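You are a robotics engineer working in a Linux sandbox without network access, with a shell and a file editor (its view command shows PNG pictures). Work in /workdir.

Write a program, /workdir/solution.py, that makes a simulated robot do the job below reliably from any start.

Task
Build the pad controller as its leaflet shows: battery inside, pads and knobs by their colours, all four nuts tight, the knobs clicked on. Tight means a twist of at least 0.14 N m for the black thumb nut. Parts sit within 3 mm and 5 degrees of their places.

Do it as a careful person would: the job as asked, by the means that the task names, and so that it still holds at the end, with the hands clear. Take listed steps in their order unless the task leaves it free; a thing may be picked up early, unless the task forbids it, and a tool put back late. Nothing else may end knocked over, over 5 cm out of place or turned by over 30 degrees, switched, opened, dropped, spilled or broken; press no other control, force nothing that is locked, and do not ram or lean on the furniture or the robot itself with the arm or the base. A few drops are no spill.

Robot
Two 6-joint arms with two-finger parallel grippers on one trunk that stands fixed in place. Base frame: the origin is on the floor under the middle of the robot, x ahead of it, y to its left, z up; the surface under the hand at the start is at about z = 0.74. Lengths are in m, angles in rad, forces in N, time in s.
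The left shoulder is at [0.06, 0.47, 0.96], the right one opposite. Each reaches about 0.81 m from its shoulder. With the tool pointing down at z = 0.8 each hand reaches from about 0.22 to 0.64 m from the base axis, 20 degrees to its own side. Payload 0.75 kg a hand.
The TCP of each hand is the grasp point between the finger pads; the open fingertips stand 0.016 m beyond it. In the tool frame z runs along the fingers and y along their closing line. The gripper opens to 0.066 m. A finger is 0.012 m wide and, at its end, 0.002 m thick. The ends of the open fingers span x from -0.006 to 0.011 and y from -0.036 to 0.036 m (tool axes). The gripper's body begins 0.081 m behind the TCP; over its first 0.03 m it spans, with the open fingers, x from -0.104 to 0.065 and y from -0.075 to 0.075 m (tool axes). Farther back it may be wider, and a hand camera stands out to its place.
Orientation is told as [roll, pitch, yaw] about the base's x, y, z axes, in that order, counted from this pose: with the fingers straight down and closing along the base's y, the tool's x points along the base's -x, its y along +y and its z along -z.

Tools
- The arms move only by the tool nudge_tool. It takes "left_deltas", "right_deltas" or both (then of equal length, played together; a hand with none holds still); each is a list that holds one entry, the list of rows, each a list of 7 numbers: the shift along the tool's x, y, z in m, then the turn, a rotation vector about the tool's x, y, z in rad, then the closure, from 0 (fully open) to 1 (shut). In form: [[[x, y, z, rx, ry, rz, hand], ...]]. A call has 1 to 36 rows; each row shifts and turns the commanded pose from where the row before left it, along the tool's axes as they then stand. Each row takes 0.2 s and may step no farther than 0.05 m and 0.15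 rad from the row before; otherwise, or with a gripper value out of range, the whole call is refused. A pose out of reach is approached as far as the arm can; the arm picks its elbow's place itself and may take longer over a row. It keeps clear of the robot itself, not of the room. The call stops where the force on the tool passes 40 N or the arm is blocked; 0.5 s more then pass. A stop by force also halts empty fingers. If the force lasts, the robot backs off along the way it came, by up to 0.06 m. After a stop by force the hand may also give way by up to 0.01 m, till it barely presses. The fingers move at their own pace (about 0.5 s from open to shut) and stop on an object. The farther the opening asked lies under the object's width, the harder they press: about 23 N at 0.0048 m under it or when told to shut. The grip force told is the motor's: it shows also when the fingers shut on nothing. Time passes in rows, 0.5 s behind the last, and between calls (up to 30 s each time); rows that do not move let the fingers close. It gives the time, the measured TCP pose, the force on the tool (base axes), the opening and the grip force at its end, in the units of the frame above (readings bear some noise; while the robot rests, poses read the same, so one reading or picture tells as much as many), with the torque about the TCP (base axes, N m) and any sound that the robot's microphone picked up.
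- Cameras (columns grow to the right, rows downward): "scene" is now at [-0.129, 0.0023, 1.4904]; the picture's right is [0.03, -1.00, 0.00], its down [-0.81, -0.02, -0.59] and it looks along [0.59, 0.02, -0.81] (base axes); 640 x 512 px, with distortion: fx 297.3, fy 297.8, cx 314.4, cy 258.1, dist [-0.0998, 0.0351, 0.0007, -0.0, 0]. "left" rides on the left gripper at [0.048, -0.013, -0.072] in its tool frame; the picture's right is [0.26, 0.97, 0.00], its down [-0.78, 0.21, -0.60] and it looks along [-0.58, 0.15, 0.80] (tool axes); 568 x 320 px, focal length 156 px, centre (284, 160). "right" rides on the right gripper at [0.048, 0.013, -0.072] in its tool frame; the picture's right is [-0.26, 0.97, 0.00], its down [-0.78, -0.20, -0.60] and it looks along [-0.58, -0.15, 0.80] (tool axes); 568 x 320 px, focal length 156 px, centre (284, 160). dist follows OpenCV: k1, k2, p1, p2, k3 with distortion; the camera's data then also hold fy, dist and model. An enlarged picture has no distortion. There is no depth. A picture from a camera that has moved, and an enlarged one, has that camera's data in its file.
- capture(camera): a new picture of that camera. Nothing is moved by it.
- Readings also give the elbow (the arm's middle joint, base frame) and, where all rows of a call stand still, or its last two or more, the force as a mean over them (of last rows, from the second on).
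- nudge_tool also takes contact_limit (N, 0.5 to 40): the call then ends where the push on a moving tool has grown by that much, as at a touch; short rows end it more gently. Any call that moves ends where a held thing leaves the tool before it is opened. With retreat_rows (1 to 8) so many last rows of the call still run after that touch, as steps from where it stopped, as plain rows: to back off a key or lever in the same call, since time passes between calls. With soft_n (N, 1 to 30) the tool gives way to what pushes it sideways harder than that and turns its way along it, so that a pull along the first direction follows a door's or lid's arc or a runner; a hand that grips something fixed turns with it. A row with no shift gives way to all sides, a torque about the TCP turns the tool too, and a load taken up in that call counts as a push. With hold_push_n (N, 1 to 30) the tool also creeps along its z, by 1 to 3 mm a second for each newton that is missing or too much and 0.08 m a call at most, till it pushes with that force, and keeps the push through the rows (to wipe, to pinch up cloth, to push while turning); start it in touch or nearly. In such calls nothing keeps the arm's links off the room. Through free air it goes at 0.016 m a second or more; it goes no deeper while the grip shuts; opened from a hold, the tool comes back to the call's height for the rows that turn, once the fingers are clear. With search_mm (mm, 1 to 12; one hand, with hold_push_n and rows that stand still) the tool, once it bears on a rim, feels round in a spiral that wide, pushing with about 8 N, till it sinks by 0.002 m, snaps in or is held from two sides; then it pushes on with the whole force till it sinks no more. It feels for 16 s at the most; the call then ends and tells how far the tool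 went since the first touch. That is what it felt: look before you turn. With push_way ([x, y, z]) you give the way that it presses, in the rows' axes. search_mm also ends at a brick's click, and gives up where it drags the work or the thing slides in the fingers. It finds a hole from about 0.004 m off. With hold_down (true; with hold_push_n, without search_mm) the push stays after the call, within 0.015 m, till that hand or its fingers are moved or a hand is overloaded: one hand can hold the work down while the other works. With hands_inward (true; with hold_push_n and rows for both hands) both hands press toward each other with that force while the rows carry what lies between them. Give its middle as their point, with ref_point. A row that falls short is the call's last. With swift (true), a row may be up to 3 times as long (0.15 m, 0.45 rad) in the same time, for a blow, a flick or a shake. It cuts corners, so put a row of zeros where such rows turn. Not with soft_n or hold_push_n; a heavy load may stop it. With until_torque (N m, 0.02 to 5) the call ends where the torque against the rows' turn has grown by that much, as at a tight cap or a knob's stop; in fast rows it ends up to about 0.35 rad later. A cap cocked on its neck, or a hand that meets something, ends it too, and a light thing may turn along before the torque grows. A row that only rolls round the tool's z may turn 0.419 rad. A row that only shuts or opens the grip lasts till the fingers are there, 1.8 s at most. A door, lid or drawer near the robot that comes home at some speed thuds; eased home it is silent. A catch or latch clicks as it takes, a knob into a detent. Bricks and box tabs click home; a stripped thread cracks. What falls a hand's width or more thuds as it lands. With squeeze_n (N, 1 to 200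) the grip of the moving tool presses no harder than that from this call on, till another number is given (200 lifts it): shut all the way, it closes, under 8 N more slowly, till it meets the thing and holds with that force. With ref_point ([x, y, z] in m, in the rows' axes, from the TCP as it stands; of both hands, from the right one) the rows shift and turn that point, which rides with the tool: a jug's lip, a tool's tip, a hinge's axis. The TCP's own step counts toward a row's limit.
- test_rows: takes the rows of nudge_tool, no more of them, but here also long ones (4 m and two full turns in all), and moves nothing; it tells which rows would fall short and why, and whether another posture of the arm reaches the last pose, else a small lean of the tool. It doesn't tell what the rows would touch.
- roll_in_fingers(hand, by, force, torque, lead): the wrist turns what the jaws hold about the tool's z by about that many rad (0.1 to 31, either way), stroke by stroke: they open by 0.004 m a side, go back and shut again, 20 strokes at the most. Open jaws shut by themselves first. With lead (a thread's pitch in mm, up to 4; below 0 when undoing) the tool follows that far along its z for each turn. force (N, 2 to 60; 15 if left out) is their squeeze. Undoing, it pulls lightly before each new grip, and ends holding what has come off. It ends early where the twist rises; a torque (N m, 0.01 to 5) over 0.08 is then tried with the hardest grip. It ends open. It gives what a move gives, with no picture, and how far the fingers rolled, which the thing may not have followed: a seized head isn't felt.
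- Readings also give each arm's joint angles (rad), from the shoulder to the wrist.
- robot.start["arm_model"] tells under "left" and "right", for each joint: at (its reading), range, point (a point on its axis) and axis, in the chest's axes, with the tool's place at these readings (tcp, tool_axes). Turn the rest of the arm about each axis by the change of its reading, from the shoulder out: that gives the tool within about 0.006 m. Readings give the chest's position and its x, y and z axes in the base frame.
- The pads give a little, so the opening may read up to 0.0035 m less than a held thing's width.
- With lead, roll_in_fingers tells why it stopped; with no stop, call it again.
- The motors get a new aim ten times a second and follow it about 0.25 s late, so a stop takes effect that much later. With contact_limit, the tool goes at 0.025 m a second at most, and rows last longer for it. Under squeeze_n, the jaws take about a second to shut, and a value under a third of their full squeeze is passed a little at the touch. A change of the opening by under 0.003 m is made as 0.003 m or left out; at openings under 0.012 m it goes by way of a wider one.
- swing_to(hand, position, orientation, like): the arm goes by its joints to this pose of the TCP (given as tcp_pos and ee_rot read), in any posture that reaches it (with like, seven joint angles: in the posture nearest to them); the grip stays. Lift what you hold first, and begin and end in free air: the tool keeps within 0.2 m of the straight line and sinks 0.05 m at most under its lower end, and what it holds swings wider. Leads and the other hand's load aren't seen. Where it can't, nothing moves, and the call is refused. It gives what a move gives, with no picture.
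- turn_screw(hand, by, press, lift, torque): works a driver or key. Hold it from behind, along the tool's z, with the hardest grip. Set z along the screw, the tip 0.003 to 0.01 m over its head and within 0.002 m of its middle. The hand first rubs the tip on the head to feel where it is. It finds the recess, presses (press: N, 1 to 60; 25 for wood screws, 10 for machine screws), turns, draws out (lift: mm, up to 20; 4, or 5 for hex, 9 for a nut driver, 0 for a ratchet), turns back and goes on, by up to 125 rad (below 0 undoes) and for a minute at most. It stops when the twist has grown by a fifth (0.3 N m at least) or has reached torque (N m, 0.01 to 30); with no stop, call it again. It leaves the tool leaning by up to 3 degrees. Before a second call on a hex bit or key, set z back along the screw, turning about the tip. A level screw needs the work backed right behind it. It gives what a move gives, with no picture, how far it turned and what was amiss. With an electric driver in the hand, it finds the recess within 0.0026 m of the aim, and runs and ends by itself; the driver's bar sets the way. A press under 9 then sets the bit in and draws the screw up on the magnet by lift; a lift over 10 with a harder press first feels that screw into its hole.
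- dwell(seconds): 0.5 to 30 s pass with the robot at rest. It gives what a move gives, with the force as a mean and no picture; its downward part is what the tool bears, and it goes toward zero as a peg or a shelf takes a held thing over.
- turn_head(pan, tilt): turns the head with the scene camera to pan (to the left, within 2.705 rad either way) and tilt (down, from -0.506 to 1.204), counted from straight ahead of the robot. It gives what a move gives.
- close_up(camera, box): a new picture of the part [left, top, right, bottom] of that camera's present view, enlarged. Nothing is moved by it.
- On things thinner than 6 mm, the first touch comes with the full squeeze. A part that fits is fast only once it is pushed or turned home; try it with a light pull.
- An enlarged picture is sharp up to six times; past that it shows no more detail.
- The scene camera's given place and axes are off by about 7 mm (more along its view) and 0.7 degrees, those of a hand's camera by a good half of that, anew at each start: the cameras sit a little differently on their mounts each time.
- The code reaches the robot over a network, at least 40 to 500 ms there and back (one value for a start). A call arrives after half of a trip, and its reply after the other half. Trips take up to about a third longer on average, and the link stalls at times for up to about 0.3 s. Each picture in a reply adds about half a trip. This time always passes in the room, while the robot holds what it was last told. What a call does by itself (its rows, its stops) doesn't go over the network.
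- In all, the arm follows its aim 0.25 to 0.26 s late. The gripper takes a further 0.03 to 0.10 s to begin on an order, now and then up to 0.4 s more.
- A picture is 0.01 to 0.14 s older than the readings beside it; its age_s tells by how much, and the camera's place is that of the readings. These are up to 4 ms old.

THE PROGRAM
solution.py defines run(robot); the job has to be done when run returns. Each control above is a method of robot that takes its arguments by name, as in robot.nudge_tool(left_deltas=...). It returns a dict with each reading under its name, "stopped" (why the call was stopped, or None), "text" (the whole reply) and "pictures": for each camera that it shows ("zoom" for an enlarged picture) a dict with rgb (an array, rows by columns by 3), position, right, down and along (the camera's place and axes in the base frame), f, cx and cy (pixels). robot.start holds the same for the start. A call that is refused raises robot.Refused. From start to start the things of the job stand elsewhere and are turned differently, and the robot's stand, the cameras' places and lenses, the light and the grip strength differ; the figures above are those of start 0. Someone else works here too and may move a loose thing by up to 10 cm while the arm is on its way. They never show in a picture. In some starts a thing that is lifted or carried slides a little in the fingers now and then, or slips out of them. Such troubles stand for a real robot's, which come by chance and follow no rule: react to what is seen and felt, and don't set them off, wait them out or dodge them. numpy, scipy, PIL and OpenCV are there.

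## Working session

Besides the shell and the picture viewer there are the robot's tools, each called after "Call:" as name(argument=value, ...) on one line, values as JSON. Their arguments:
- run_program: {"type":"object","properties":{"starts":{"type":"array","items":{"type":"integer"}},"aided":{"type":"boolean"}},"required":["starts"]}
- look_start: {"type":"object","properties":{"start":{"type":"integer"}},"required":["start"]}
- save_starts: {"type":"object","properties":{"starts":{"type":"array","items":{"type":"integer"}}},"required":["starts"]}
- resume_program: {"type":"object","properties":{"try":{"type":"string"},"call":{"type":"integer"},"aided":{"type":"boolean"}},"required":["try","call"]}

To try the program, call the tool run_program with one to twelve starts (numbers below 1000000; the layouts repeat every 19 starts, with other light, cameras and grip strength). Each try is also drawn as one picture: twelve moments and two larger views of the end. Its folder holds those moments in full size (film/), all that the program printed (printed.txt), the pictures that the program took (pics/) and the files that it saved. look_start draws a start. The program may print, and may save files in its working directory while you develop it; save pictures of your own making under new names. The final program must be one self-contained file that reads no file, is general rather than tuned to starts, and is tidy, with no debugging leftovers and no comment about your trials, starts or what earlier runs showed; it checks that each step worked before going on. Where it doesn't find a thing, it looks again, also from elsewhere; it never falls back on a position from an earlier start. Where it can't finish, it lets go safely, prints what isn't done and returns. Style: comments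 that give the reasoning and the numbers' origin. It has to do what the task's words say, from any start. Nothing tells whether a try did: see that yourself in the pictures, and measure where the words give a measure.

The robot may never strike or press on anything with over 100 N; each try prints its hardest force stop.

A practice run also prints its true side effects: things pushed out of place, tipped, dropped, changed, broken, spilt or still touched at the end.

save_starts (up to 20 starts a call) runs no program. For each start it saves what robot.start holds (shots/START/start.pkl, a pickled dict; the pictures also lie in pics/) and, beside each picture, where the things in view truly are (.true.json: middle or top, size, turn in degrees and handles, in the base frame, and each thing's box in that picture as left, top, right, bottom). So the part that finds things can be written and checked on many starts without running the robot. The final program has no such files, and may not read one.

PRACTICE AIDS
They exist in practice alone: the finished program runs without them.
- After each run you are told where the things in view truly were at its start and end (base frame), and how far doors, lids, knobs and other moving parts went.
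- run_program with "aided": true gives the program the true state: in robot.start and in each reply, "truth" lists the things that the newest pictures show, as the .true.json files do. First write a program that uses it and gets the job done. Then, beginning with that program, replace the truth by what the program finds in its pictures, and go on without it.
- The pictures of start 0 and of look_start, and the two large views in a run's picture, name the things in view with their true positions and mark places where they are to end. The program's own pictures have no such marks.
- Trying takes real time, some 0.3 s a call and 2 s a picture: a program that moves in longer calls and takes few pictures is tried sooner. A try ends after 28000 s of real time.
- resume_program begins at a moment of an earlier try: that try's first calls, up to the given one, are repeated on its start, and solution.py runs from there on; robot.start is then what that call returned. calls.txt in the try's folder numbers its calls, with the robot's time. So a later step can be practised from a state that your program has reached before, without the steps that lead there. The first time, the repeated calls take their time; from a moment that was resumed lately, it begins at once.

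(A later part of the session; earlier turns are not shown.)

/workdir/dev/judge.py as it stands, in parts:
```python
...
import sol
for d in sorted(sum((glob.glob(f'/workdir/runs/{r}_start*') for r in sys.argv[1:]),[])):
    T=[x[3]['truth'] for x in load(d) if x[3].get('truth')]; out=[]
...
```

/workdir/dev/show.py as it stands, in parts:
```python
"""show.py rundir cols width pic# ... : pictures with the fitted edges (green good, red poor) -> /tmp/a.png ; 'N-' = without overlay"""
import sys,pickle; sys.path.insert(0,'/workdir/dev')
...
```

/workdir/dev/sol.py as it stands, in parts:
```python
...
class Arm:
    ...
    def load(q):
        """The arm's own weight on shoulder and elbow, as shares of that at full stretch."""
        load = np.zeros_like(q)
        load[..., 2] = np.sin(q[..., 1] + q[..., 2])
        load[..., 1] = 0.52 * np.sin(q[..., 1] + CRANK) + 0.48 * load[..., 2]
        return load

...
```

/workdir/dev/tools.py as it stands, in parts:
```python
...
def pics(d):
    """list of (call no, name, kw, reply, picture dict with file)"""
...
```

Call:
run_program(starts=[111,102,110,100,106,108], aided=true)

```text
start 111: the program ran to its end; ended at 1638 s after 1425 calls; force stops 0; side effects: none; picture: runs/033_start111/film.png
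truly, at the start (base frame, m): pad controller case middle [0.585, 0.036, 0.765], turned -79.0 degrees; block battery middle [0.375, 0.16, 0.748], turned 118.0 degrees; green circuit board middle [0.556, 0.323, 0.768], turned 139.0 degrees; red drum pad middle [0.46, 0.159, 0.747], turned 157.0 degrees; yellow drum pad middle [0.29, 0.082, 0.747], turned 174.0 degrees; green drum pad middle [0.284, 0.345, 0.747], turned 115.0 degrees; blue drum pad middle [0.388, 0.243, 0.747], turned 141.0 degrees; blue drum pad middle [0.368, 0.093, 0.747], turned -147.0 degrees; red drum pad middle [0.283, 0.203, 0.747], turned -88.0 degrees; yellow drum pad middle [0.318, 0.271, 0.747], turned 121.0 degrees; green drum pad middle [0.458, 0.053, 0.747], turned -156.0 degrees; white face plate middle [0.599, -0.262, 0.759], turned -91.0 degrees; black thumb nut middle [0.419, -0.029, 0.747], turned -4.0 degrees; black thumb nut middle [0.486, -0.207, 0.747], turned -17.0 degrees; black thumb nut middle [0.381, -0.1, 0.747], turned 108.0 degrees; black thumb nut middle [0.409, -0.201, 0.747], turned -63.0 degrees
truly, at the end (base frame, m): pad controller case middle [0.362, -0.004, 0.765], turned 173.0 degrees; block battery middle [0.362, -0.003, 0.755], turned 174.0 degrees; green circuit board middle [0.363, -0.003, 0.779], turned 173.0 degrees; red drum pad middle [0.416, -0.012, 0.777], turned 173.0 degrees; yellow drum pad middle [0.381, -0.007, 0.777], turned -97.0 degrees; green drum pad middle [0.314, 0.045, 0.777], turned -10.0 degrees; blue drum pad middle [0.421, 0.032, 0.777], turned 83.0 degrees; blue drum pad middle [0.309, 0.001, 0.777], turned 173.0 degrees; red drum pad middle [0.386, 0.036, 0.777], turned -97.0 degrees; yellow drum pad middle [0.35, 0.041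, 0.777], turned -97.0 degrees; green drum pad middle [0.345, -0.003, 0.777], turned 174.0 degrees; white face plate middle [0.362, -0.004, 0.778], turned 173.0 degrees; black thumb nut middle [0.454, 0.044, 0.786], turned 67.0 degrees; black thumb nut middle [0.441, -0.071, 0.786], turned -24.0 degrees; black thumb nut middle [0.284, 0.064, 0.786], turned 133.0 degrees; black thumb nut middle [0.27, -0.051, 0.786], turned -53.0 degrees
The pad controller is built.
calls 1425 pics 307 real 2424 cpu 53

start 102: the program ran to its end; ended at 1817 s after 1518 calls; force stops 1, the hardest at 40 N; side effects: none; picture: runs/033_start102/film.png
truly, at the start (base frame, m): pad controller case middle [0.563, -0.101, 0.765], turned 90.0 degrees; block battery middle [0.4, -0.072, 0.748], turned -173.0 degrees; green circuit board middle [0.525, 0.221, 0.765], turned -13.0 degrees; red drum pad middle [0.441, 0.073, 0.747], turned -177.0 degrees; yellow drum pad middle [0.388, 0.016, 0.747], turned -80.0 degrees; green drum pad middle [0.373, 0.09, 0.747], turned 38.0 degrees; blue drum pad middle [0.368, 0.162, 0.747], turned -69.0 degrees; blue drum pad middle [0.315, -0.021, 0.747], turned 6.0 degrees; red drum pad middle [0.306, 0.217, 0.747], turned 14.0 degrees; green drum pad middle [0.454, 0.024, 0.747], turned 72.0 degrees; white face plate middle [0.595, -0.358, 0.759], turned -86.0 degrees; black thumb nut middle [0.411, -0.158, 0.747], turned -3.0 degrees; black thumb nut middle [0.382, -0.23, 0.747], turned 48.0 degrees; black thumb nut middle [0.393, -0.31, 0.747], turned -57.0 degrees; black thumb nut middle [0.485, -0.409, 0.747], turned 62.0 degrees; small orange knob middle [0.323, -0.077, 0.748], turned 37.0 degrees
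truly, at the end (base frame, m): pad controller case middle [0.367, 0.006, 0.765], turned 88.0 degrees; block battery middle [0.368, 0.006, 0.755], turned 88.0 degrees; green circuit board middle [0.368, 0.005, 0.779], turned 88.0 degrees; red drum pad middle [0.365, -0.048, 0.777], turned -92.0 degrees; yellow drum pad middle [0.366, -0.012, 0.777], turned -92.0 degrees; green drum pad middle [0.367, 0.023, 0.777], turned 89.0 degrees; blue drum pad middle [0.408, -0.05, 0.777], turned -2.0 degrees; blue drum pad middle [0.367, 0.06, 0.777], turned -2.0 degrees; red drum pad middle [0.409, -0.014, 0.777], turned 89.0 degrees; yellow drum pad middle [0.411, 0.022, 0.777], turned 179.0 degrees; green drum pad middle [0.412, 0.058, 0.777], turned 88.0 degrees; white face plate middle [0.367, 0.006, 0.778], turned 88.0 degrees; black thumb nut middle [0.427, 0.09, 0.786], turned -109.0 degrees; black thumb nut middle [0.311, 0.093, 0.786], turned 124.0 degrees; black thumb nut middle [0.306, -0.079, 0.786], turned -42.0 degrees; black thumb nut middle [0.422, -0.082, 0.786], turned 61.0 degrees
The pad controller is built.
calls 1518 pics 327 real 2569 cpu 59

start 110: the program ran to its end; ended at 1847 s after 1424 calls; force stops 0; side effects: none; picture: runs/033_start110/film.png
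truly, at the start (base frame, m): pad controller case middle [0.494, 0.006, 0.765], turned 2.0 degrees; block battery middle [0.347, -0.094, 0.748], turned -98.0 degrees; green circuit board middle [0.517, 0.316, 0.751], turned 64.0 degrees; red drum pad middle [0.445, 0.156, 0.747], turned -168.0 degrees; yellow drum pad middle [0.321, -0.021, 0.747], turned -113.0 degrees; green drum pad middle [0.333, 0.266, 0.747], turned 44.0 degrees; blue drum pad middle [0.373, 0.203, 0.747], turned 177.0 degrees; blue drum pad middle [0.323, 0.112, 0.747], turned -66.0 degrees; red drum pad middle [0.32, 0.198, 0.747], turned -112.0 degrees; yellow drum pad middle [0.388, 0.251, 0.747], turned -90.0 degrees; green drum pad middle [0.32, 0.05, 0.747], turned -134.0 degrees; white face plate middle [0.575, -0.285, 0.759], turned -77.0 degrees; black thumb nut middle [0.505, -0.138, 0.747], turned -96.0 degrees; black thumb nut middle [0.442, -0.104, 0.747], turned -48.0 degrees; black thumb nut middle [0.418, -0.163, 0.747], turned 65.0 degrees; black thumb nut middle [0.317, -0.273, 0.747], turned -96.0 degrees
truly, at the end (base frame, m): pad controller case middle [0.372, -0.012, 0.765], turned 99.0 degrees; block battery middle [0.372, -0.011, 0.755], turned 99.0 degrees; green circuit board middle [0.371, -0.012, 0.779], turned 99.0 degrees; red drum pad middle [0.377, -0.065, 0.777], turned 99.0 degrees; yellow drum pad middle [0.372, -0.03, 0.777], turned -171.0 degrees; green drum pad middle [0.404, 0.048, 0.777], turned -171.0 degrees; blue drum pad middle [0.361, 0.041, 0.777], turned -171.0 degrees; blue drum pad middle [0.42, -0.058, 0.777], turned 8.0 degrees; red drum pad middle [0.416, -0.023, 0.777], turned 98.0 degrees; yellow drum pad middle [0.409, 0.013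, 0.777], turned -171.0 degrees; green drum pad middle [0.367, 0.006, 0.777], turned -81.0 degrees; white face plate middle [0.371, -0.011, 0.778], turned 99.0 degrees; black thumb nut middle [0.416, 0.082, 0.786], turned -99.0 degrees; black thumb nut middle [0.327, -0.106, 0.786], turned -52.0 degrees; black thumb nut middle [0.301, 0.064, 0.786], turned 48.0 degrees; black thumb nut middle [0.442, -0.088, 0.786], turned -116.0 degrees
The pad controller is built.
calls 1424 pics 304 real 2715 cpu 54

start 100: the program ran to its end; ended at 1621 s after 1483 calls; force stops 0; side effects: none; picture: runs/033_start100/film.png
truly, at the start (base frame, m): pad controller case middle [0.565, 0.09, 0.765], turned 97.0 degrees; block battery middle [0.303, 0.082, 0.748], turned -126.0 degrees; green circuit board middle [0.343, 0.38, 0.761], turned -106.0 degrees; red drum pad middle [0.372, 0.18, 0.747], turned 108.0 degrees; yellow drum pad middle [0.306, 0.156, 0.747], turned 147.0 degrees; green drum pad middle [0.387, 0.279, 0.747], turned 129.0 degrees; blue drum pad middle [0.446, 0.215, 0.747], turned 43.0 degrees; blue drum pad middle [0.324, 0.222, 0.747], turned -169.0 degrees; red drum pad middle [0.425, 0.372, 0.747], turned -114.0 degrees; yellow drum pad middle [0.328, 0.275, 0.748], turned -146.0 degrees; green drum pad middle [0.444, 0.088, 0.747], turned 38.0 degrees; white face plate middle [0.558, -0.164, 0.759], turned -91.0 degrees; black thumb nut middle [0.42, -0.04, 0.747], turned 160.0 degrees; black thumb nut middle [0.399, 0.024, 0.747], turned -111.0 degrees; black thumb nut middle [0.416, -0.174, 0.747], turned 51.0 degrees; black thumb nut middle [0.339, -0.232, 0.747], turned 106.0 degrees
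truly, at the end (base frame, m): pad controller case middle [0.348, -0.033, 0.765], turned 89.0 degrees; block battery middle [0.349, -0.032, 0.755], turned 88.0 degrees; green circuit board middle [0.348, -0.033, 0.779], turned 89.0 degrees; red drum pad middle [0.346, -0.087, 0.777], turned 179.0 degrees; yellow drum pad middle [0.346, -0.05, 0.777], turned -1.0 degrees; green drum pad middle [0.392, 0.02, 0.777], turned 179.0 degrees; blue drum pad middle [0.39, -0.088, 0.777], turned 89.0 degrees; blue drum pad middle [0.348, 0.021, 0.777], turned -91.0 degrees; red drum pad middle [0.39, -0.052, 0.777], turned -91.0 degrees; yellow drum pad middle [0.391, -0.015, 0.777], turned -1.0 degrees; green drum pad middle [0.346, -0.015, 0.777], turned 89.0 degrees; white face plate middle [0.349, -0.033, 0.778], turned 88.0 degrees; black thumb nut middle [0.404, -0.12, 0.786], turned -151.0 degrees; black thumb nut middle [0.288, -0.118, 0.786], turned 173.0 degrees; black thumb nut middle [0.408, 0.052, 0.786], turned -13.0 degrees; black thumb nut middle [0.292, 0.054, 0.786], turned 112.0 degrees
Trouble: the green pad is not where it was.
The pad controller is built.
calls 1483 pics 321 real 2315 cpu 62

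start 106: the program ran to its end; ended at 1847 s after 1513 calls; force stops 0; side effects: none; picture: runs/033_start106/film.png
truly, at the start (base frame, m): pad controller case middle [0.572, -0.047, 0.765], turned 2.0 degrees; block battery middle [0.419, 0.005, 0.748], turned 72.0 degrees; green circuit board middle [0.514, 0.222, 0.762], turned -77.0 degrees; red drum pad middle [0.477, 0.076, 0.747], turned -90.0 degrees; yellow drum pad middle [0.354, 0.033, 0.747], turned -37.0 degrees; green drum pad middle [0.351, 0.295, 0.747], turned -148.0 degrees; blue drum pad middle [0.538, 0.102, 0.747], turned 23.0 degrees; blue drum pad middle [0.302, 0.248, 0.747], turned -91.0 degrees; red drum pad middle [0.337, 0.165, 0.747], turned -92.0 degrees; yellow drum pad middle [0.39, 0.238, 0.747], turned 120.0 degrees; green drum pad middle [0.345, 0.093, 0.747], turned -110.0 degrees; white face plate middle [0.546, -0.246, 0.759], turned -93.0 degrees; black thumb nut middle [0.384, -0.082, 0.747], turned 2.0 degrees; black thumb nut middle [0.425, -0.108, 0.747], turned 4.0 degrees; black thumb nut middle [0.384, -0.182, 0.747], turned 103.0 degrees; black thumb nut middle [0.33, -0.257, 0.747], turned -135.0 degrees
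truly, at the end (base frame, m): pad controller case middle [0.345, 0.024, 0.765], turned 90.0 degrees; block battery middle [0.345, 0.023, 0.755], turned 91.0 degrees; green circuit board middle [0.345, 0.024, 0.779], turned 90.0 degrees; red drum pad middle [0.344, -0.03, 0.777], turned -89.0 degrees; yellow drum pad middle [0.343, 0.007, 0.777], turned -90.0 degrees; green drum pad middle [0.386, 0.079, 0.777], turned -180.0 degrees; blue drum pad middle [0.387, -0.03, 0.777], turned 1.0 degrees; blue drum pad middle [0.343, 0.078, 0.777], turned -90.0 degrees; red drum pad middle [0.387, 0.007, 0.777], turned -179.0 degrees; yellow drum pad middle [0.387, 0.042, 0.777], turned 90.0 degrees; green drum pad middle [0.343, 0.043, 0.777], turned -90.0 degrees; white face plate middle [0.344, 0.024, 0.778], turned 90.0 degrees; black thumb nut middle [0.286, 0.109, 0.786], turned -142.0 degrees; black thumb nut middle [0.402, 0.11, 0.786], turned -60.0 degrees; black thumb nut middle [0.403, -0.062, 0.786], turned 90.0 degrees; black thumb nut middle [0.287, -0.063, 0.786], turned -119.0 degrees
Trouble: the battery is not in the fingers as it should be.
Trouble: the right arm stopped in row 1 (right hand): the held thing left the tool.
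Trouble: the right arm stopped in row 5 (right hand): the held thing left the tool.
The pad controller is built.
calls 1513 pics 333 real 2685 cpu 72

start 108: the program ran to its end; ended at 1821 s after 1537 calls; force stops 0; side effects: none; picture: runs/033_start108/film.png
truly, at the start (base frame, m): pad controller case middle [0.583, 0.031, 0.765], turned 90.0 degrees; block battery middle [0.397, 0.059, 0.748], turned -142.0 degrees; green circuit board middle [0.637, 0.282, 0.769], turned -142.0 degrees; red drum pad middle [0.386, 0.158, 0.747], turned -104.0 degrees; yellow drum pad middle [0.335, -0.01, 0.747], turned -72.0 degrees; green drum pad middle [0.335, 0.327, 0.747], turned -107.0 degrees; blue drum pad middle [0.396, 0.209, 0.747], turned 159.0 degrees; blue drum pad middle [0.336, 0.154, 0.747], turned -5.0 degrees; red drum pad middle [0.333, 0.226, 0.747], turned -23.0 degrees; yellow drum pad middle [0.449, 0.289, 0.747], turned -109.0 degrees; green drum pad middle [0.402, -0.004, 0.747], turned -151.0 degrees; white face plate middle [0.601, -0.278, 0.759], turned -95.0 degrees; black thumb nut middle [0.472, -0.028, 0.747], turned 166.0 degrees; black thumb nut middle [0.392, -0.125, 0.747], turned -151.0 degrees; black thumb nut middle [0.297, -0.096, 0.747], turned -167.0 degrees; black thumb nut middle [0.482, -0.252, 0.747], turned -28.0 degrees
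truly, at the end (base frame, m): pad controller case middle [0.348, 0.0, 0.765], turned 87.0 degrees; block battery middle [0.349, 0.0, 0.755], turned 87.0 degrees; green circuit board middle [0.349, 0.0, 0.779], turned 87.0 degrees; red drum pad middle [0.345, -0.054, 0.777], turned -93.0 degrees; yellow drum pad middle [0.347, -0.018, 0.777], turned -93.0 degrees; green drum pad middle [0.395, 0.051, 0.777], turned -3.0 degrees; blue drum pad middle [0.351, 0.054, 0.777], turned 177.0 degrees; blue drum pad middle [0.388, -0.056, 0.777], turned 87.0 degrees; red drum pad middle [0.39, -0.02, 0.777], turned -94.0 degrees; yellow drum pad middle [0.393, 0.015, 0.777], turned 177.0 degrees; green drum pad middle [0.349, 0.018, 0.777], turned 176.0 degrees; white face plate middle [0.349, 0.0, 0.778], turned 86.0 degrees; black thumb nut middle [0.286, -0.083, 0.786], turned -137.0 degrees; black thumb nut middle [0.295, 0.089, 0.786], turned 136.0 degrees; black thumb nut middle [0.411, 0.082, 0.786], turned -122.0 degrees; black thumb nut middle [0.401, -0.09, 0.786], turned -14.0 degrees
The pad controller is built.
calls 1537 pics 316 real 2600 cpu 56
```

```bash
cd /workdir; ls runs/032_start111/pics | sed -n '400,406p'; cat runs/032_start111/pics/$(ls runs/032_start111/pics | grep json | sed -n 200p) | head -c 700; echo; python - <<'EOF'
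import json,glob,re
L=[l.split() for l in open('runs/032_start111/calls.txt')]
P=[(int(l[0]),float(l[1])) for l in L if l[3] in('capture','close_up')]
F=sorted(glob.glob('runs/032_start111/pics/*.json'))
print(len(P),len(F),F[:5])
EOF
```

```text
1671_zoom.png
1672_zoom.json
1672_zoom.png
1680_zoom.json
1680_zoom.png
1681_zoom.json
1681_zoom.png
{"position": [0.3211, -0.1466, 0.8743], "right": [0.3599, -0.9327, 0.0251], "down": [-0.7489, -0.2727, 0.604], "along": [-0.5564, -0.2361, -0.7966], "f": 220.7, "cx": 262.6, "cy": 226.6, "age_s": 0.051}
607 610 ['runs/032_start111/pics/000_left.json', 'runs/032_start111/pics/000_right.json', 'runs/032_start111/pics/000_scene.json', 'runs/032_start111/pics/002_scene.json', 'runs/032_start111/pics/006_zoom.json']
```

```bash
cd /workdir && cat > dev/pics.py <<'EOF'
"""pics.py RUN list t0 t1 | pics.py RUN cols width call.. : list / montage of an untraced run's pictures"""
import sys,json,glob,cv2,numpy as np
d='/workdir/runs/'+sys.argv[1]
T={int(l.split()[0]):float(l.split()[1]) for l in open(d+'/calls.txt')}
if sys.argv[2]=='list':
    out=[]
    for f in sorted(glob.glob(d+'/pics/*zoom.json'),key=lambda f:int(f.split('/')[-1].split('_')[0])):
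        n=int(f.split('/')[-1].split('_')[0])
        if float(sys.argv[3])<=T[n]<=float(sys.argv[4]):
            p=json.load(open(f))['position']
            out.append(f'{n}@{T[n]:.0f}'+(' H' if p[2]>1.4 else f' {p[0]*1e3:.0f},{p[1]*1e3:.0f},{p[2]*1e3-740:.0f}'))
    print(' | '.join(out))
else:
    cols,w=int(sys.argv[2]),int(sys.argv[3]); ims=[]
    for n in sys.argv[4:]:
        im=cv2.imread(f'{d}/pics/{int(n):03d}_zoom.png'); s=min(w/im.shape[1],w*.75/im.shape[0])
        im=cv2.resize(im,None,fx=s,fy=s,interpolation=cv2.INTER_AREA); c=np.zeros((int(w*.75)+1,w+1,3),'u1'); c[:im.shape[0],:im.shape[1]]=im
        cv2.putText(c,n,(3,16),0,.55,(0,255,255),2); ims.append(c)
    while len(ims)%cols: ims.append(ims[0]*0)
    cv2.imwrite('/tmp/a.png',np.vstack([np.hstack(ims[i:i+cols]) for i in range(0,len(ims),cols)]))
EOF
python dev/pics.py 032_start111 list 850 1700
```

```text
Traceback (most recent call last):
  File "/workdir/dev/pics.py", line 9, in <module>
    if float(sys.argv[3])<=T[n]<=float(sys.argv[4]):
                           ~^^^
KeyError: 2760
```

```bash
cd /workdir && tail -2 runs/032_start111/calls.txt; grep -v "nudge_tool$\|close_up$" runs/032_start111/calls.txt | head -12; sed -i 's/<=T\[n\]<=/<=T.get(n,1e9)<=/' dev/pics.py; python dev/pics.py 032_start111 list 850 1700
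```

```text
2756 3244.8 s close_up
2757 3245.9 s close_up
1 1.2 s turn_head
2 1.4 s capture
712@850 343,54,162 | 718@862 342,54,144 | 720@866 350,54,145 | 721@868 350,54,145 | 740@885 348,54,167 | 742@886 H | 743@887 H | 744@888 H | 745@890 H | 746@890 H | 748@892 391,-95,144 | 755@900 390,-95,124 | 757@902 316,135,115 | 767@918 315,138,145 | 771@920 273,98,131 | 778@930 272,102,112 | 780@932 418,20,157 | 781@933 418,20,157 | 792@950 416,22,135 | 797@956 416,21,177 | 798@957 416,21,177 | 800@959 481,18,182 | 801@960 481,18,182 | 810@972 477,17,134 | 811@973 476,17,134 | 820@980 479,17,132 | 821@981 479,17,132 | 829@988 479,17,135 | 830@989 479,17,135 | 839@995 476,18,132 | 840@996 476,18,132 | 849@1004 477,19,132 | 850@1005 477,19,132 | 864@1032 476,19,134 | 865@1035 476,19,134 | 891@1057 486,89,135 | 892@1058 486,89,135 | 910@1073 524,-240,138 | 918@1080 522,-239,114 | 920@1082 320,-39,157 | 921@1082 320,-39,157 | 937@1096 320,-41,150 | 938@1096 320,-41,150 | 954@1111 321,-41,150 | 955@1111 321,-41,150 | 975@1128 321,-41,150 | 976@1129 321,-41,150 | 992@1143 320,-42,150 | 993@1144 320,-42,150 | 1010@1158 321,-41,151 | 1011@1159 321,-41,151 | 1031@1176 321,-39,152 | 1032@1177 321,-40,152 | 1051@1193 320,-42,151 | 1052@1194 320,-42,151 | 1071@1213 321,-39,152 | 1072@1214 321,-39,152 | 1087@1238 323,-41,152 | 1088@1245 323,-41,152 | 1104@1267 321,-40,150 | 1105@1267 321,-40,150 | 1125@1285 523,-240,105 | 1134@1292 520,-239,131 | 1136@1294 H | 1137@1295 H | 1138@1296 H | 1139@1297 H | 1140@1297 H | 1142@1299 521,-238,135 | 1147@1303 H | 1148@1304 H | 1149@1305 H | 1150@1306 H | 1151@1307 H | 1152@1308 H | 1154@1309 553,-260,138 | 1160@1315 550,-262,113 | 1162@1316 321,-38,154 | 1163@1317 321,-38,154 | 1180@1331 321,-40,148 | 1181@1332 321,-40,148 | 1200@1348 322,-42,150 |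 1201@1349 322,-42,150 | 1219@1364 321,-40,152 | 1220@1365 321,-40,152 | 1237@1380 322,-41,149 | 1238@1381 322,-41,149 | 1255@1394 322,-41,149 | 1256@1395 322,-41,149 | 1274@1427 325,-40,149 | 1275@1430 325,-40,149 | 1293@1465 324,-41,149 | 1294@1465 324,-41,149 | 1303@1472 326,-43,132 | 1308@1481 326,-44,173 | 1309@1482 326,-44,173 | 1311@1484 323,-35,174 | 1312@1485 323,-34,174 | 1321@1508 323,-32,134 | 1322@1508 323,-32,134 | 1327@1511 H | 1328@1512 H | 1329@1516 H | 1330@1519 H | 1331@1523 H | 1332@1526 H | 1333@1529 H | 1334@1532 H | 1335@1535 H | 1337@1546 260,-74,186 | 1339@1549 277,-46,190 | 1346@1576 278,-42,164 | 1350@1584 277,-133,117 | 1355@1589 H | 1356@1590 H | 1357@1590 H | 1358@1593 H | 1359@1595 H | 1360@1596 H | 1361@1601 H | 1362@1602 H | 1363@1602 H | 1364@1602 H | 1366@1604 301,-134,185 | 1368@1624 294,-124,186 | 1374@1630 286,-122,158 | 1376@1632 468,-110,134 | 1383@1639 H | 1384@1640 H | 1385@1642 H | 1386@1643 H | 1387@1643 H | 1388@1648 H | 1389@1648 H | 1390@1650 H | 1391@1651 H | 1392@1652 H | 1394@1654 H | 1395@1655 H | 1396@1656 H | 1397@1657 H | 1398@1661 H | 1400@1662 409,-156,252 | 1403@1664 388,-66,247 | 1406@1672 322,-132,226 | 1409@1684 344,-195,186 | 1411@1686 362,-188,192 | 1419@1693 356,-189,166 | 1424@1697 H | 1425@1698 H | 1426@1699 H
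```

```bash
cd /workdir && python dev/pics.py 032_start111 4 400 910 918 920 921 937 938 1087 1088 1154 1160 1162 1163 1255 1274 1293 1303
```

```text
(no output)
```

View /tmp/a.png

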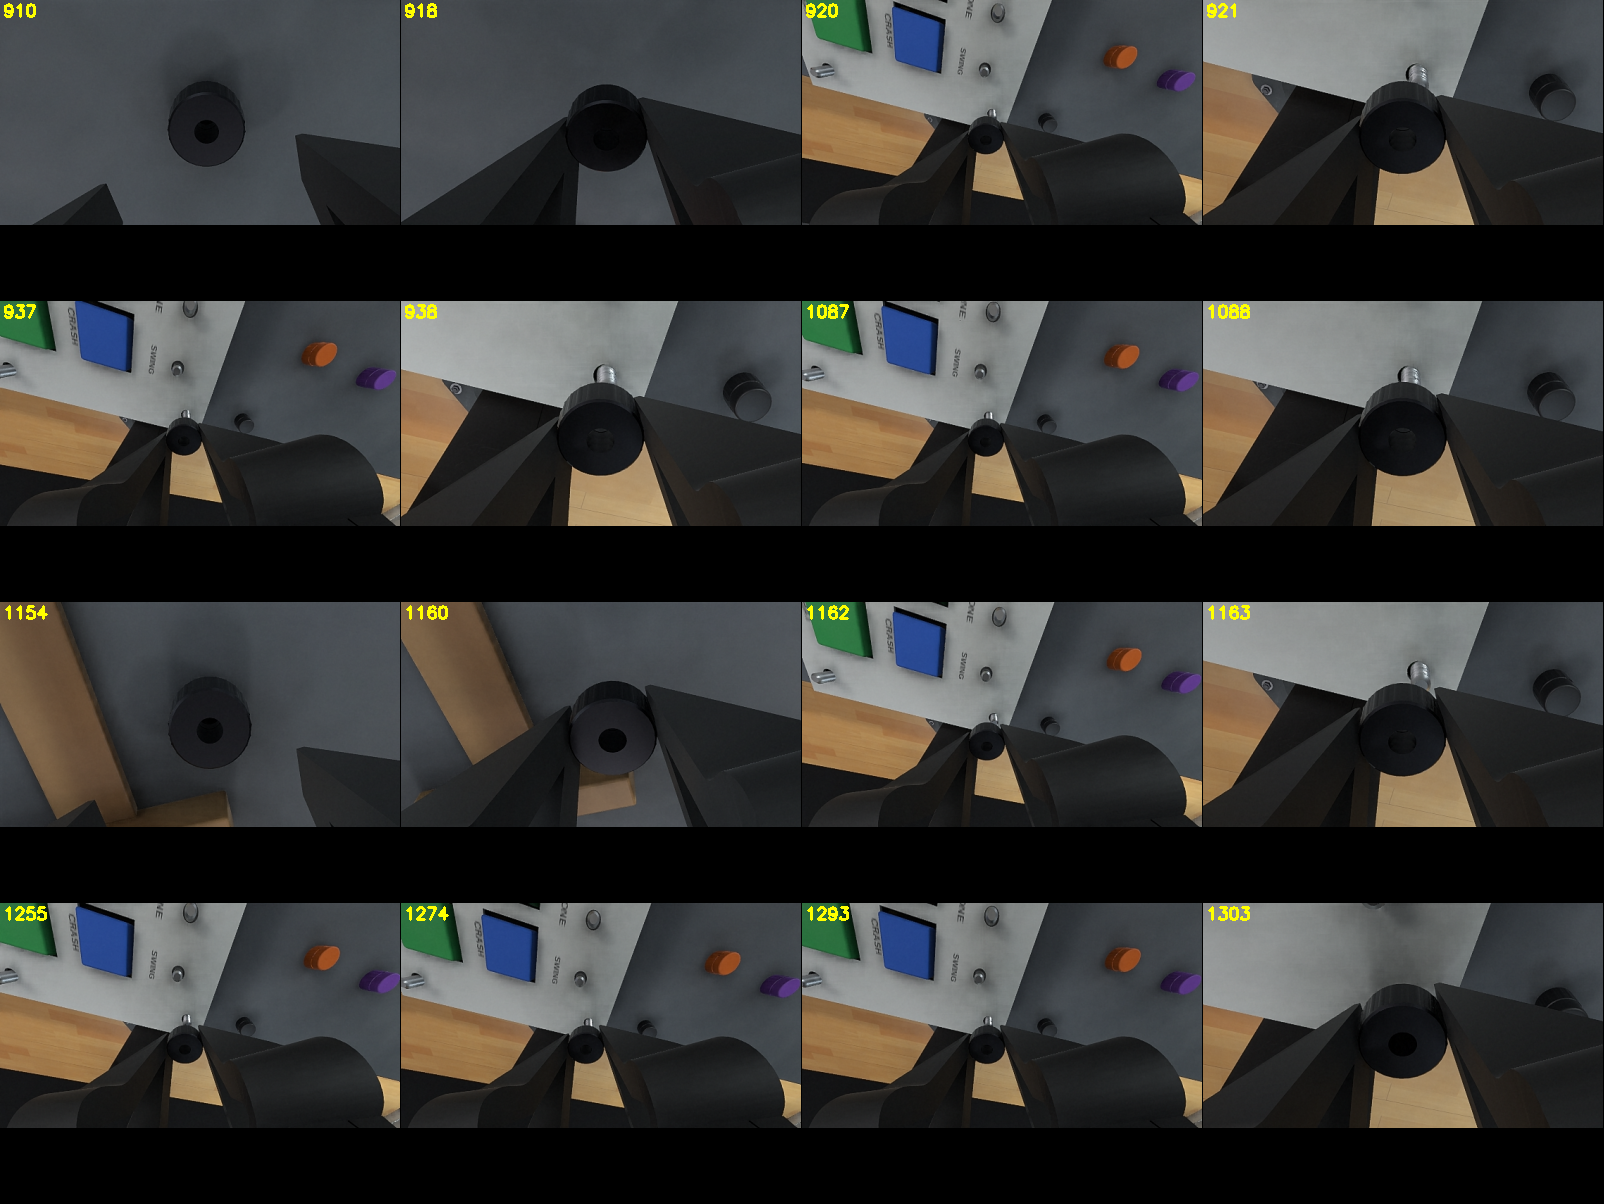

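```bash
cd /workdir && python dev/pics.py 032_start111 4 400 1308 1309 1311 1312 1321 1322 1329 1337 1339 1346 1350 1357
```

```text
(no output)
```

View /tmp/a.png

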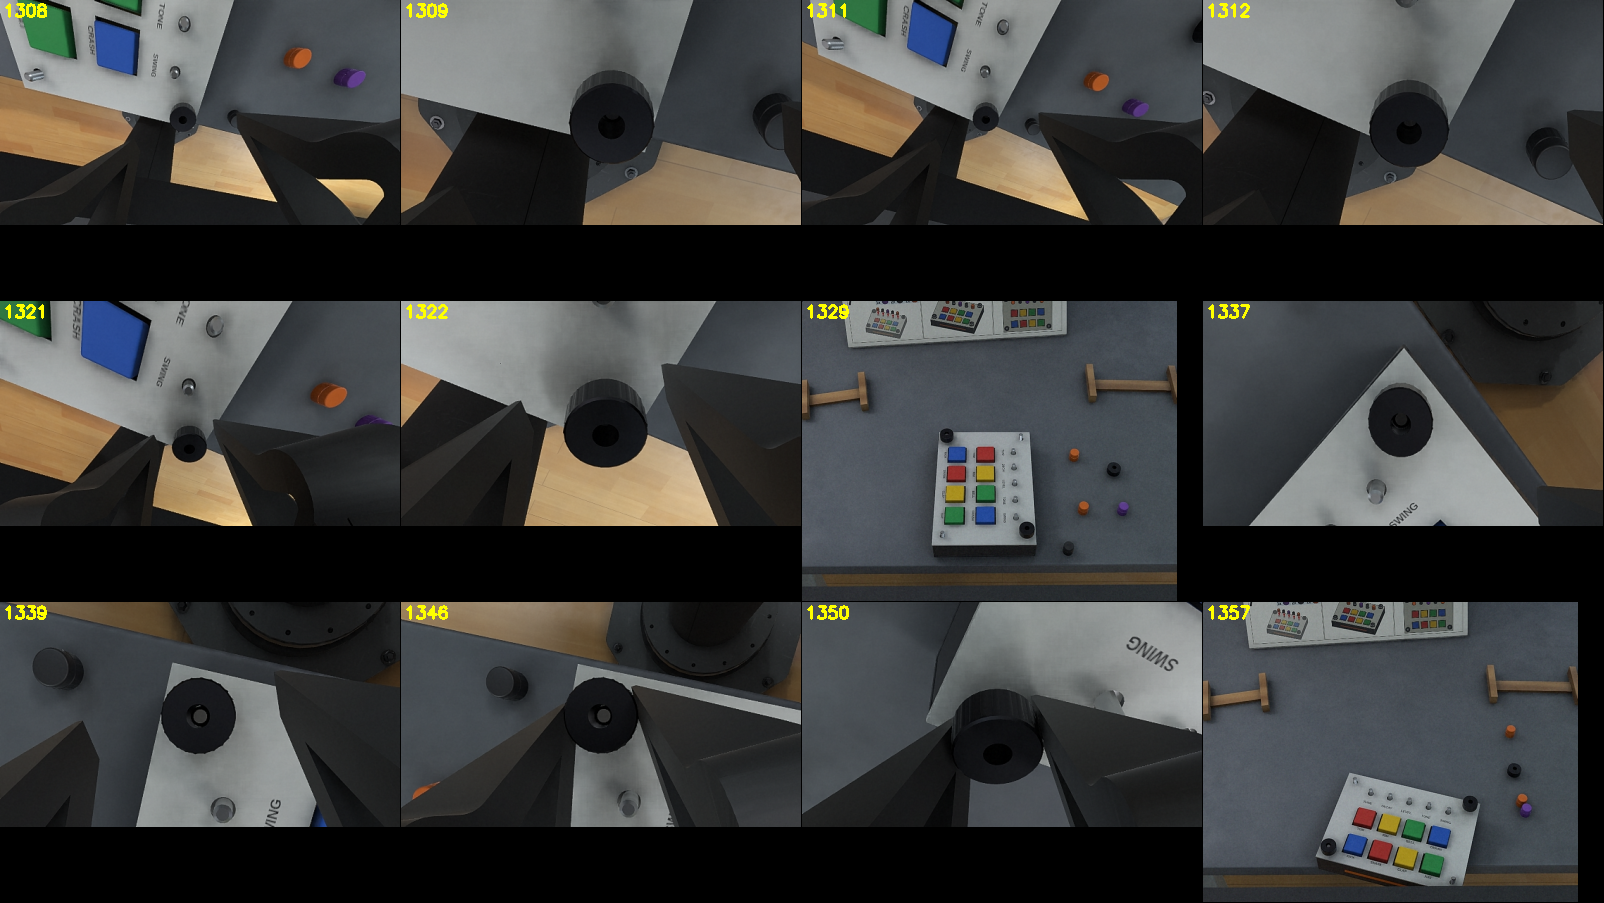

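```bash
cd /workdir && cat dev/src/40_fit.py
```

```text
# ---------------------------------------------------------------------------------------------
# Finding a shape's pose in a picture by laying its edges on the picture's edges.
# ---------------------------------------------------------------------------------------------

class Camera:
    def __init__(self, robot, name, reply):
        self.robot, self.name = robot, name
        data = reply['pictures'][name]
        self.f, self.centre = data['f'], np.array([data['cx'], data['cy']])
        self.size = np.array(np.shape(data['rgb'])[1::-1])
        self.barrel = data.get('dist', (0, 0))[:2]
        left, _, right = np.linalg.svd(np.array([data['right'], data['down'], data['along']]).T)
        self.start_pose = pose(left @ right, data['position'])

    def view(self, at, points):
        """An enlarged picture that frames the points, from the camera at the pose `at`."""
        spots = apply(inverse(at), points)
        flat = spots[:, :2] / np.maximum(spots[:, 2:], 0.01)
        square = np.minimum(dot(flat, flat), 2)[:, None]
        pixels = self.f * flat * (1 + self.barrel[0] * square + self.barrel[1] * square ** 2) + self.centre
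        low, high = np.clip([pixels.min(0), pixels.max(0)], 0, self.size)
        half = self.size * np.clip(((high - low) / self.size).max(), 1 / 6, 0.95) / 2
        middle = np.clip((low + high) / 2, half, self.size - half)
        box = np.concatenate([middle - half, middle + half]).round(2)
        return View(self.robot.close_up(camera=self.name, box=box.tolist())['pictures']['zoom'], at)


class View:
    """An enlarged picture, which is a plain pinhole picture, and its camera's pose."""

    def __init__(self, picture, at):
        self.rgb = np.asarray(picture['rgb'], np.float32)
        self.f = picture['f']
        self.centre = np.array([picture['cx'], picture['cy']]) - 0.5  # to pixel indices
        self.size = np.array(self.rgb.shape[1::-1])
        self.at = at

    def project(self, points):
        spots = apply(inverse(self.at), points)
        return self.f * spots[..., :2] / np.maximum(spots[..., 2:], 1e-3) + self.centre

    def contains(self, pixels, border=3):
        return ((pixels > border) & (pixels < self.size - 1 - border)).all(-1)

    def sample(self, pixels, image=None):
        return cv2.remap(self.rgb if image is None else image, pixels.astype(np.float32), None,
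                         cv2.INTER_LINEAR, borderMode=cv2.BORDER_REPLICATE)


class Outline:
    """The edge samples of a shape that a view should show, at most `most` of them.

    `covers` lists (shape, pose, margin) of other things that may be in the way.
    """

    def __init__(self, view, shape, at, covers=(), most=400):
        eye = (inverse(at) @ view.at)[:3, 3]
        e = shape.edges
        sight = unit(eye - e[:, :3])
        front, other = dot(e[:, 6:9], sight), dot(e[:, 9:12], sight)
        printed = e[:, 18] == PRINTED
        rim = np.where(printed, front > 0.15, (front > 0) != (other > 0))
        fold = (e[:, 18] == SHARP) & (front > 0.1) & (other > 0.1) & (e[:, 20] > 0)
        keep = np.flatnonzero((rim | fold) & view.contains(view.project(apply(at, e[:, :3]))))
        stride = 1 + len(keep) // (4 * most)
        keep = keep[::stride]
        e, sight, rim, printed, front = e[keep], sight[keep], rim[keep], printed[keep], front[keep]
        bulge = unit(e[:, 9:12] + e[:, 6:9] * ~printed[:, None])
        outward = unit(cross(e[:, 3:6], sight))
        outward *= np.sign(dot(outward, np.where(rim[:, None], bulge, e[:, 9:12] - e[:, 6:9])))[:, None]
        # The light comes from above: a level face is brighter than a wall, the more so on black plastic.
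        step = (e[:, 12:15] - e[:, 15:18]) * rim[:, None]
        step[:, 0] += (e[:, 8] > 0.9) * (front > 0) * ~printed * np.where(rim & (e[:, 12] > 3.7), 0.1, 0.6)
        step[:, 0] *= 0.6
        points = e[:, :3] + e[:, 19:20] * np.where(rim[:, None], outward, bulge)
        # An edge seen nearly end-on has no direction in the picture.
        seen = ~shape.hides(points, eye, -0.25 * MM) & (np.abs(dot(e[:, 3:6], sight)) < 0.97)
        for cover, cover_at, margin in covers:
            to_cover = inverse(cover_at)
            seen[seen] = ~cover.hides(apply(to_cover @ at, points[seen]), (to_cover @ view.at)[:3, 3], margin)
        pick = np.flatnonzero(seen)
        self.length = len(pick) * stride * shape.spacing * MM
        if len(pick) > most:
            pick = pick[np.linspace(0, len(pick) - 1, most).astype(int)]
        e, rim, points, outward, step = e[pick], rim[pick], points[pick], outward[pick], step[pick]
        self.count = len(pick)
        self.pixels = view.project(apply(at, points))
        at = inverse(view.at) @ at
        spots = apply(at, points)
        self.normals = unit((outward @ at[:3, :3].T)[:, :2])
        slope = (at[None, :2, :3] - (spots[:, :2] / spots[:, 2:])[:, :, None] * at[2, :3])
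        slope *= (view.f / spots[:, 2])[:, None, None]
        self.flow = np.concatenate([slope, cross(points[:, None], slope)], 2)  # pixels per twist
        self.scale = view.f / np.median(spots[:, 2]) if self.count else 1.0  # pixels per metre
        self.weights = np.where(rim, 1.0, e[:, 20])
        self.signed = norm(step) > 0.3
        self.step = unit(step).astype(np.float32)
        self.tinted = (norm(e[:, 13:15]) > 0.3) & (e[:, 18] != PRINTED)
        self.hue = unit(e[:, 13:15]).astype(np.float32)

    def rate(self, inside, outside, which=slice(None)):
        """0 to 1: how well two tones pass for the two sides of each edge sample."""
        step = (inside - outside) * np.float32([0.6, 1, 1])
        size = dot(step, step)
        agree = np.clip(1.5 * dot(step, self.step[which]) / np.sqrt(size + 1e-6), 0, 1)
        # 0.05 in tone is about twice the grain of the cameras.
        score = size / (size + 0.05 ** 2) * np.where(self.signed[which], 0.25 + 0.75 * agree, 0.8)
        tint = inside[..., 1:]
        hued = np.clip(5 * (dot(tint, self.hue[which]) / np.sqrt(dot(tint, tint) + 0.02) - 0.65), 0.1, 1)
        return score * np.where(self.tinted[which], hued, 1)

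    def rate_shifts(self, view, twists, step):
        """The mean rating after each of many small twists, judged at a grain of `step` pixels."""
        shifts = (twists @ self.flow.reshape(-1, 6).T).reshape(len(twists), -1, 2).astype(np.float32)
        shrink = max(1.0, step / 2)
        small = cv2.resize(view.rgb, None, fx=1 / shrink, fy=1 / shrink, interpolation=cv2.INTER_AREA)
        tones = tone(cv2.GaussianBlur(small, (0, 0), 0.6))
        sides = [view.sample((self.pixels + side * step * self.normals + 0.5) / shrink - 0.5 + shifts / shrink,
                             tones) for side in (-0.7, 0.7)]
        contrast = norm(sides[0] - sides[1])
        return (self.rate(*sides) * contrast / (contrast + 0.25)) @ self.weights / self.weights.sum()

    def candidates(self, view, reach):
        """The picture's edges within `reach` pixels across each sample: (sample, offset, rating)."""
        steps = np.arange(-reach - 2, reach + 3)
        line = self.pixels[:, None] + steps[None, :, None] * self.normals[:, None]
        along = self.normals[:, None, ::-1] * [1, -1]
        profile = sum(view.sample(line + k * along) for k in (-1.5, 0, 1.5)) / 3
        rise = norm(profile[:, 2:] - profile[:, :-2])
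        before, here, after = rise[:, :-2], rise[:, 1:-1], rise[:, 2:]
        i, k = np.nonzero((here >= before) & (here > after) & (here > 2.5))
        before, here, after = before[i, k], here[i, k], after[i, k]
        offsets = steps[k + 2] + 0.5 * (before - after) / (before - 2 * here + after)
        return i, offsets, self.rate(tone(profile[i, k]), tone(profile[i, k + 4]), i)


class Fit:
    """A pose with the information (inverse covariance) that the picture gave about it."""

    def __init__(self, at, information=np.zeros((6, 6)), support=0.0, length=0.0, tempered=None):
        self.at = at
        self.information = information
        self.support = support  # the share of the expected edges that were found
        self.length = length  # how much edge was in view
        self.tempered = at if tempered is None else tempered  # nearer the guess where edges tell little

    @property
    def merit(self):
        """For choosing between shapes: an edge that is found counts for one, a missing one against it."""
        return (self.support - 0.6) * np.sqrt(self.length)

    def beats(self, likelier):
        """The farther a fit is turned, the more it has to gain: tilted the other way, a part looks much the same."""
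        return self.support > likelier.support + 0.08 + 0.3 * norm(twist_between(likelier.at, self.at)[3:])


def search(view, shape, at, covariance, covers, budget):
    """Rate a grid of poses over 2.5 standard deviations; give its peaks, with its step in pixels."""
    outline = Outline(view, shape, at, covers, 110)
    if outline.count < 8:
        return
    root = np.linalg.cholesky(covariance + 1e-14 * np.eye(6))
    flow = outline.flow.reshape(-1, 6) @ root
    variances, axes = np.linalg.eigh(flow.T @ flow / outline.count)
    pixels = np.sqrt(np.maximum(variances, 1e-9))
    step = 2.0
    while np.prod(2 * np.round(2.5 * pixels / step) + 1) > 2 * budget:
        step *= 1.12
    ranges = [np.arange(-n, n + 1) * step / p for n, p in zip(np.round(2.5 * pixels / step), pixels)]
    grid = np.stack(np.meshgrid(*ranges), -1).reshape(-1, 6)
    grid = grid[np.argsort(norm(grid))[:budget]]
    twists = grid @ axes.T @ root.T
    scores = outline.rate_shifts(view, twists, step) * (1 - 0.012 * dot(grid, grid))
    while scores.max() >= 0:
        best = scores.argmax()
        yield moved(at, twists[best]), step
        scores[norm((grid - grid[best]) * pixels) < 1.5 * step] = -1


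def fit(view, shape, guess, covariance, covers=(), budget=1500, tries=4):
    """The shape's pose, near a guess that has the given covariance."""
    best = Fit(guess)
    for at, step in itertools.islice(search(view, shape, guess, covariance, covers, budget), tries):
        found = refine(view, shape, at, step, guess, covariance, covers)
        if found.support > best.support + 0.03:
            best = found
        if best.support > 0.9:
            break
    return best


def refine(view, shape, at, step, guess, covariance, covers):
    prior = np.linalg.inv(covariance + 1e-14 * np.eye(6))
    width = max(step, 2.0)
    for attempt in range(7):
        outline = Outline(view, shape, at, covers)
        if outline.count < 8:
            return Fit(guess)
        i, offsets, ratings = outline.candidates(view, int(1.5 * width + 2))
        slope = np.einsum('ni,nij->nj', outline.normals, outline.flow)[i]
        pull = prior @ twist_between(at, guess)
        twist = np.zeros(6)
        # Each sample shares its vote among the edges near it, within a narrowing window.
        for sigma in np.geomspace(width, max(0.6, width / 3), 5):
            miss = offsets - slope @ twist
            votes = ratings ** 2 * np.exp(-0.5 * (miss / sigma) ** 2)
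            shares = votes / (np.bincount(i, votes, outline.count)[i] + 0.15) * outline.weights[i]
            information = slope.T @ (slope * shares[:, None]) / sigma ** 2
            twist = np.linalg.solve(information + prior, slope.T @ (shares * offsets) / sigma ** 2 + pull)
        at = moved(at, twist)
        if width < 2 and np.abs(slope @ twist).max(initial=0) < 0.5:
            break
        width = max(1.2, width / 2)
    found = np.zeros(outline.count)
    close = np.abs(offsets - slope @ twist) < max(1.2, 0.3 * MM * outline.scale)
    np.maximum.at(found, i[close], np.minimum(1, 1.5 * ratings[close]))
    # Whole stretches of edge, some 25 mm each, err together: by 0.3 pixels and by 0.1 mm in the model.
    trust = outline.length / 0.025 / outline.count * sigma ** 2 / (0.3 ** 2 + (0.1 * MM * outline.scale) ** 2)
    trust = min(trust, 1)
    back = np.linalg.solve(trust * information + prior, (1 - trust) * prior @ twist_between(at, guess))
    return Fit(at, information, np.average(found, weights=outline.weights), outline.length * outline.weights.mean(),
               moved(at, back))


class Estimate:
    """A Kalman filter for the small errors that decide where a camera truly is.

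    `camera` is a function from these errors to the camera's pose.
    """

    def __init__(self, deviations):
        self.value = np.zeros(len(deviations))
        self.covariance = np.diag(np.square(deviations))

    def slopes(self, camera, at):
        seen = inverse(camera(self.value)) @ at
        return np.array([twist_between(at, camera(self.value + step) @ seen)
                         for step in 1e-5 * np.eye(len(self.value))]).T / 1e-5

    def doubt(self, camera, at):
        """How far from its true pose `at` a thing may seem to be."""
        slopes = self.slopes(camera, at)
        return slopes @ self.covariance @ slopes.T

    def learn(self, camera, at, found, noise):
        """Take in that a thing, which is at `at` but for `noise`, was seen as `found`."""
        slopes = self.slopes(camera, at)
        # Neighbouring edge samples err together, so they count for a fifth only.
        total = self.doubt(camera, at) + noise + np.linalg.inv(0.2 * found.information + np.eye(6))
        miss = twist_between(at, found.at)
        if miss @ np.linalg.solve(total, miss) > 40:  # a wrong fit, or the thing has been moved
            return False
        gain = self.covariance @ slopes.T @ np.linalg.inv(total)
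        self.value = self.value - gain @ miss
        self.covariance = self.covariance - gain @ total @ gain.T
        return True
```

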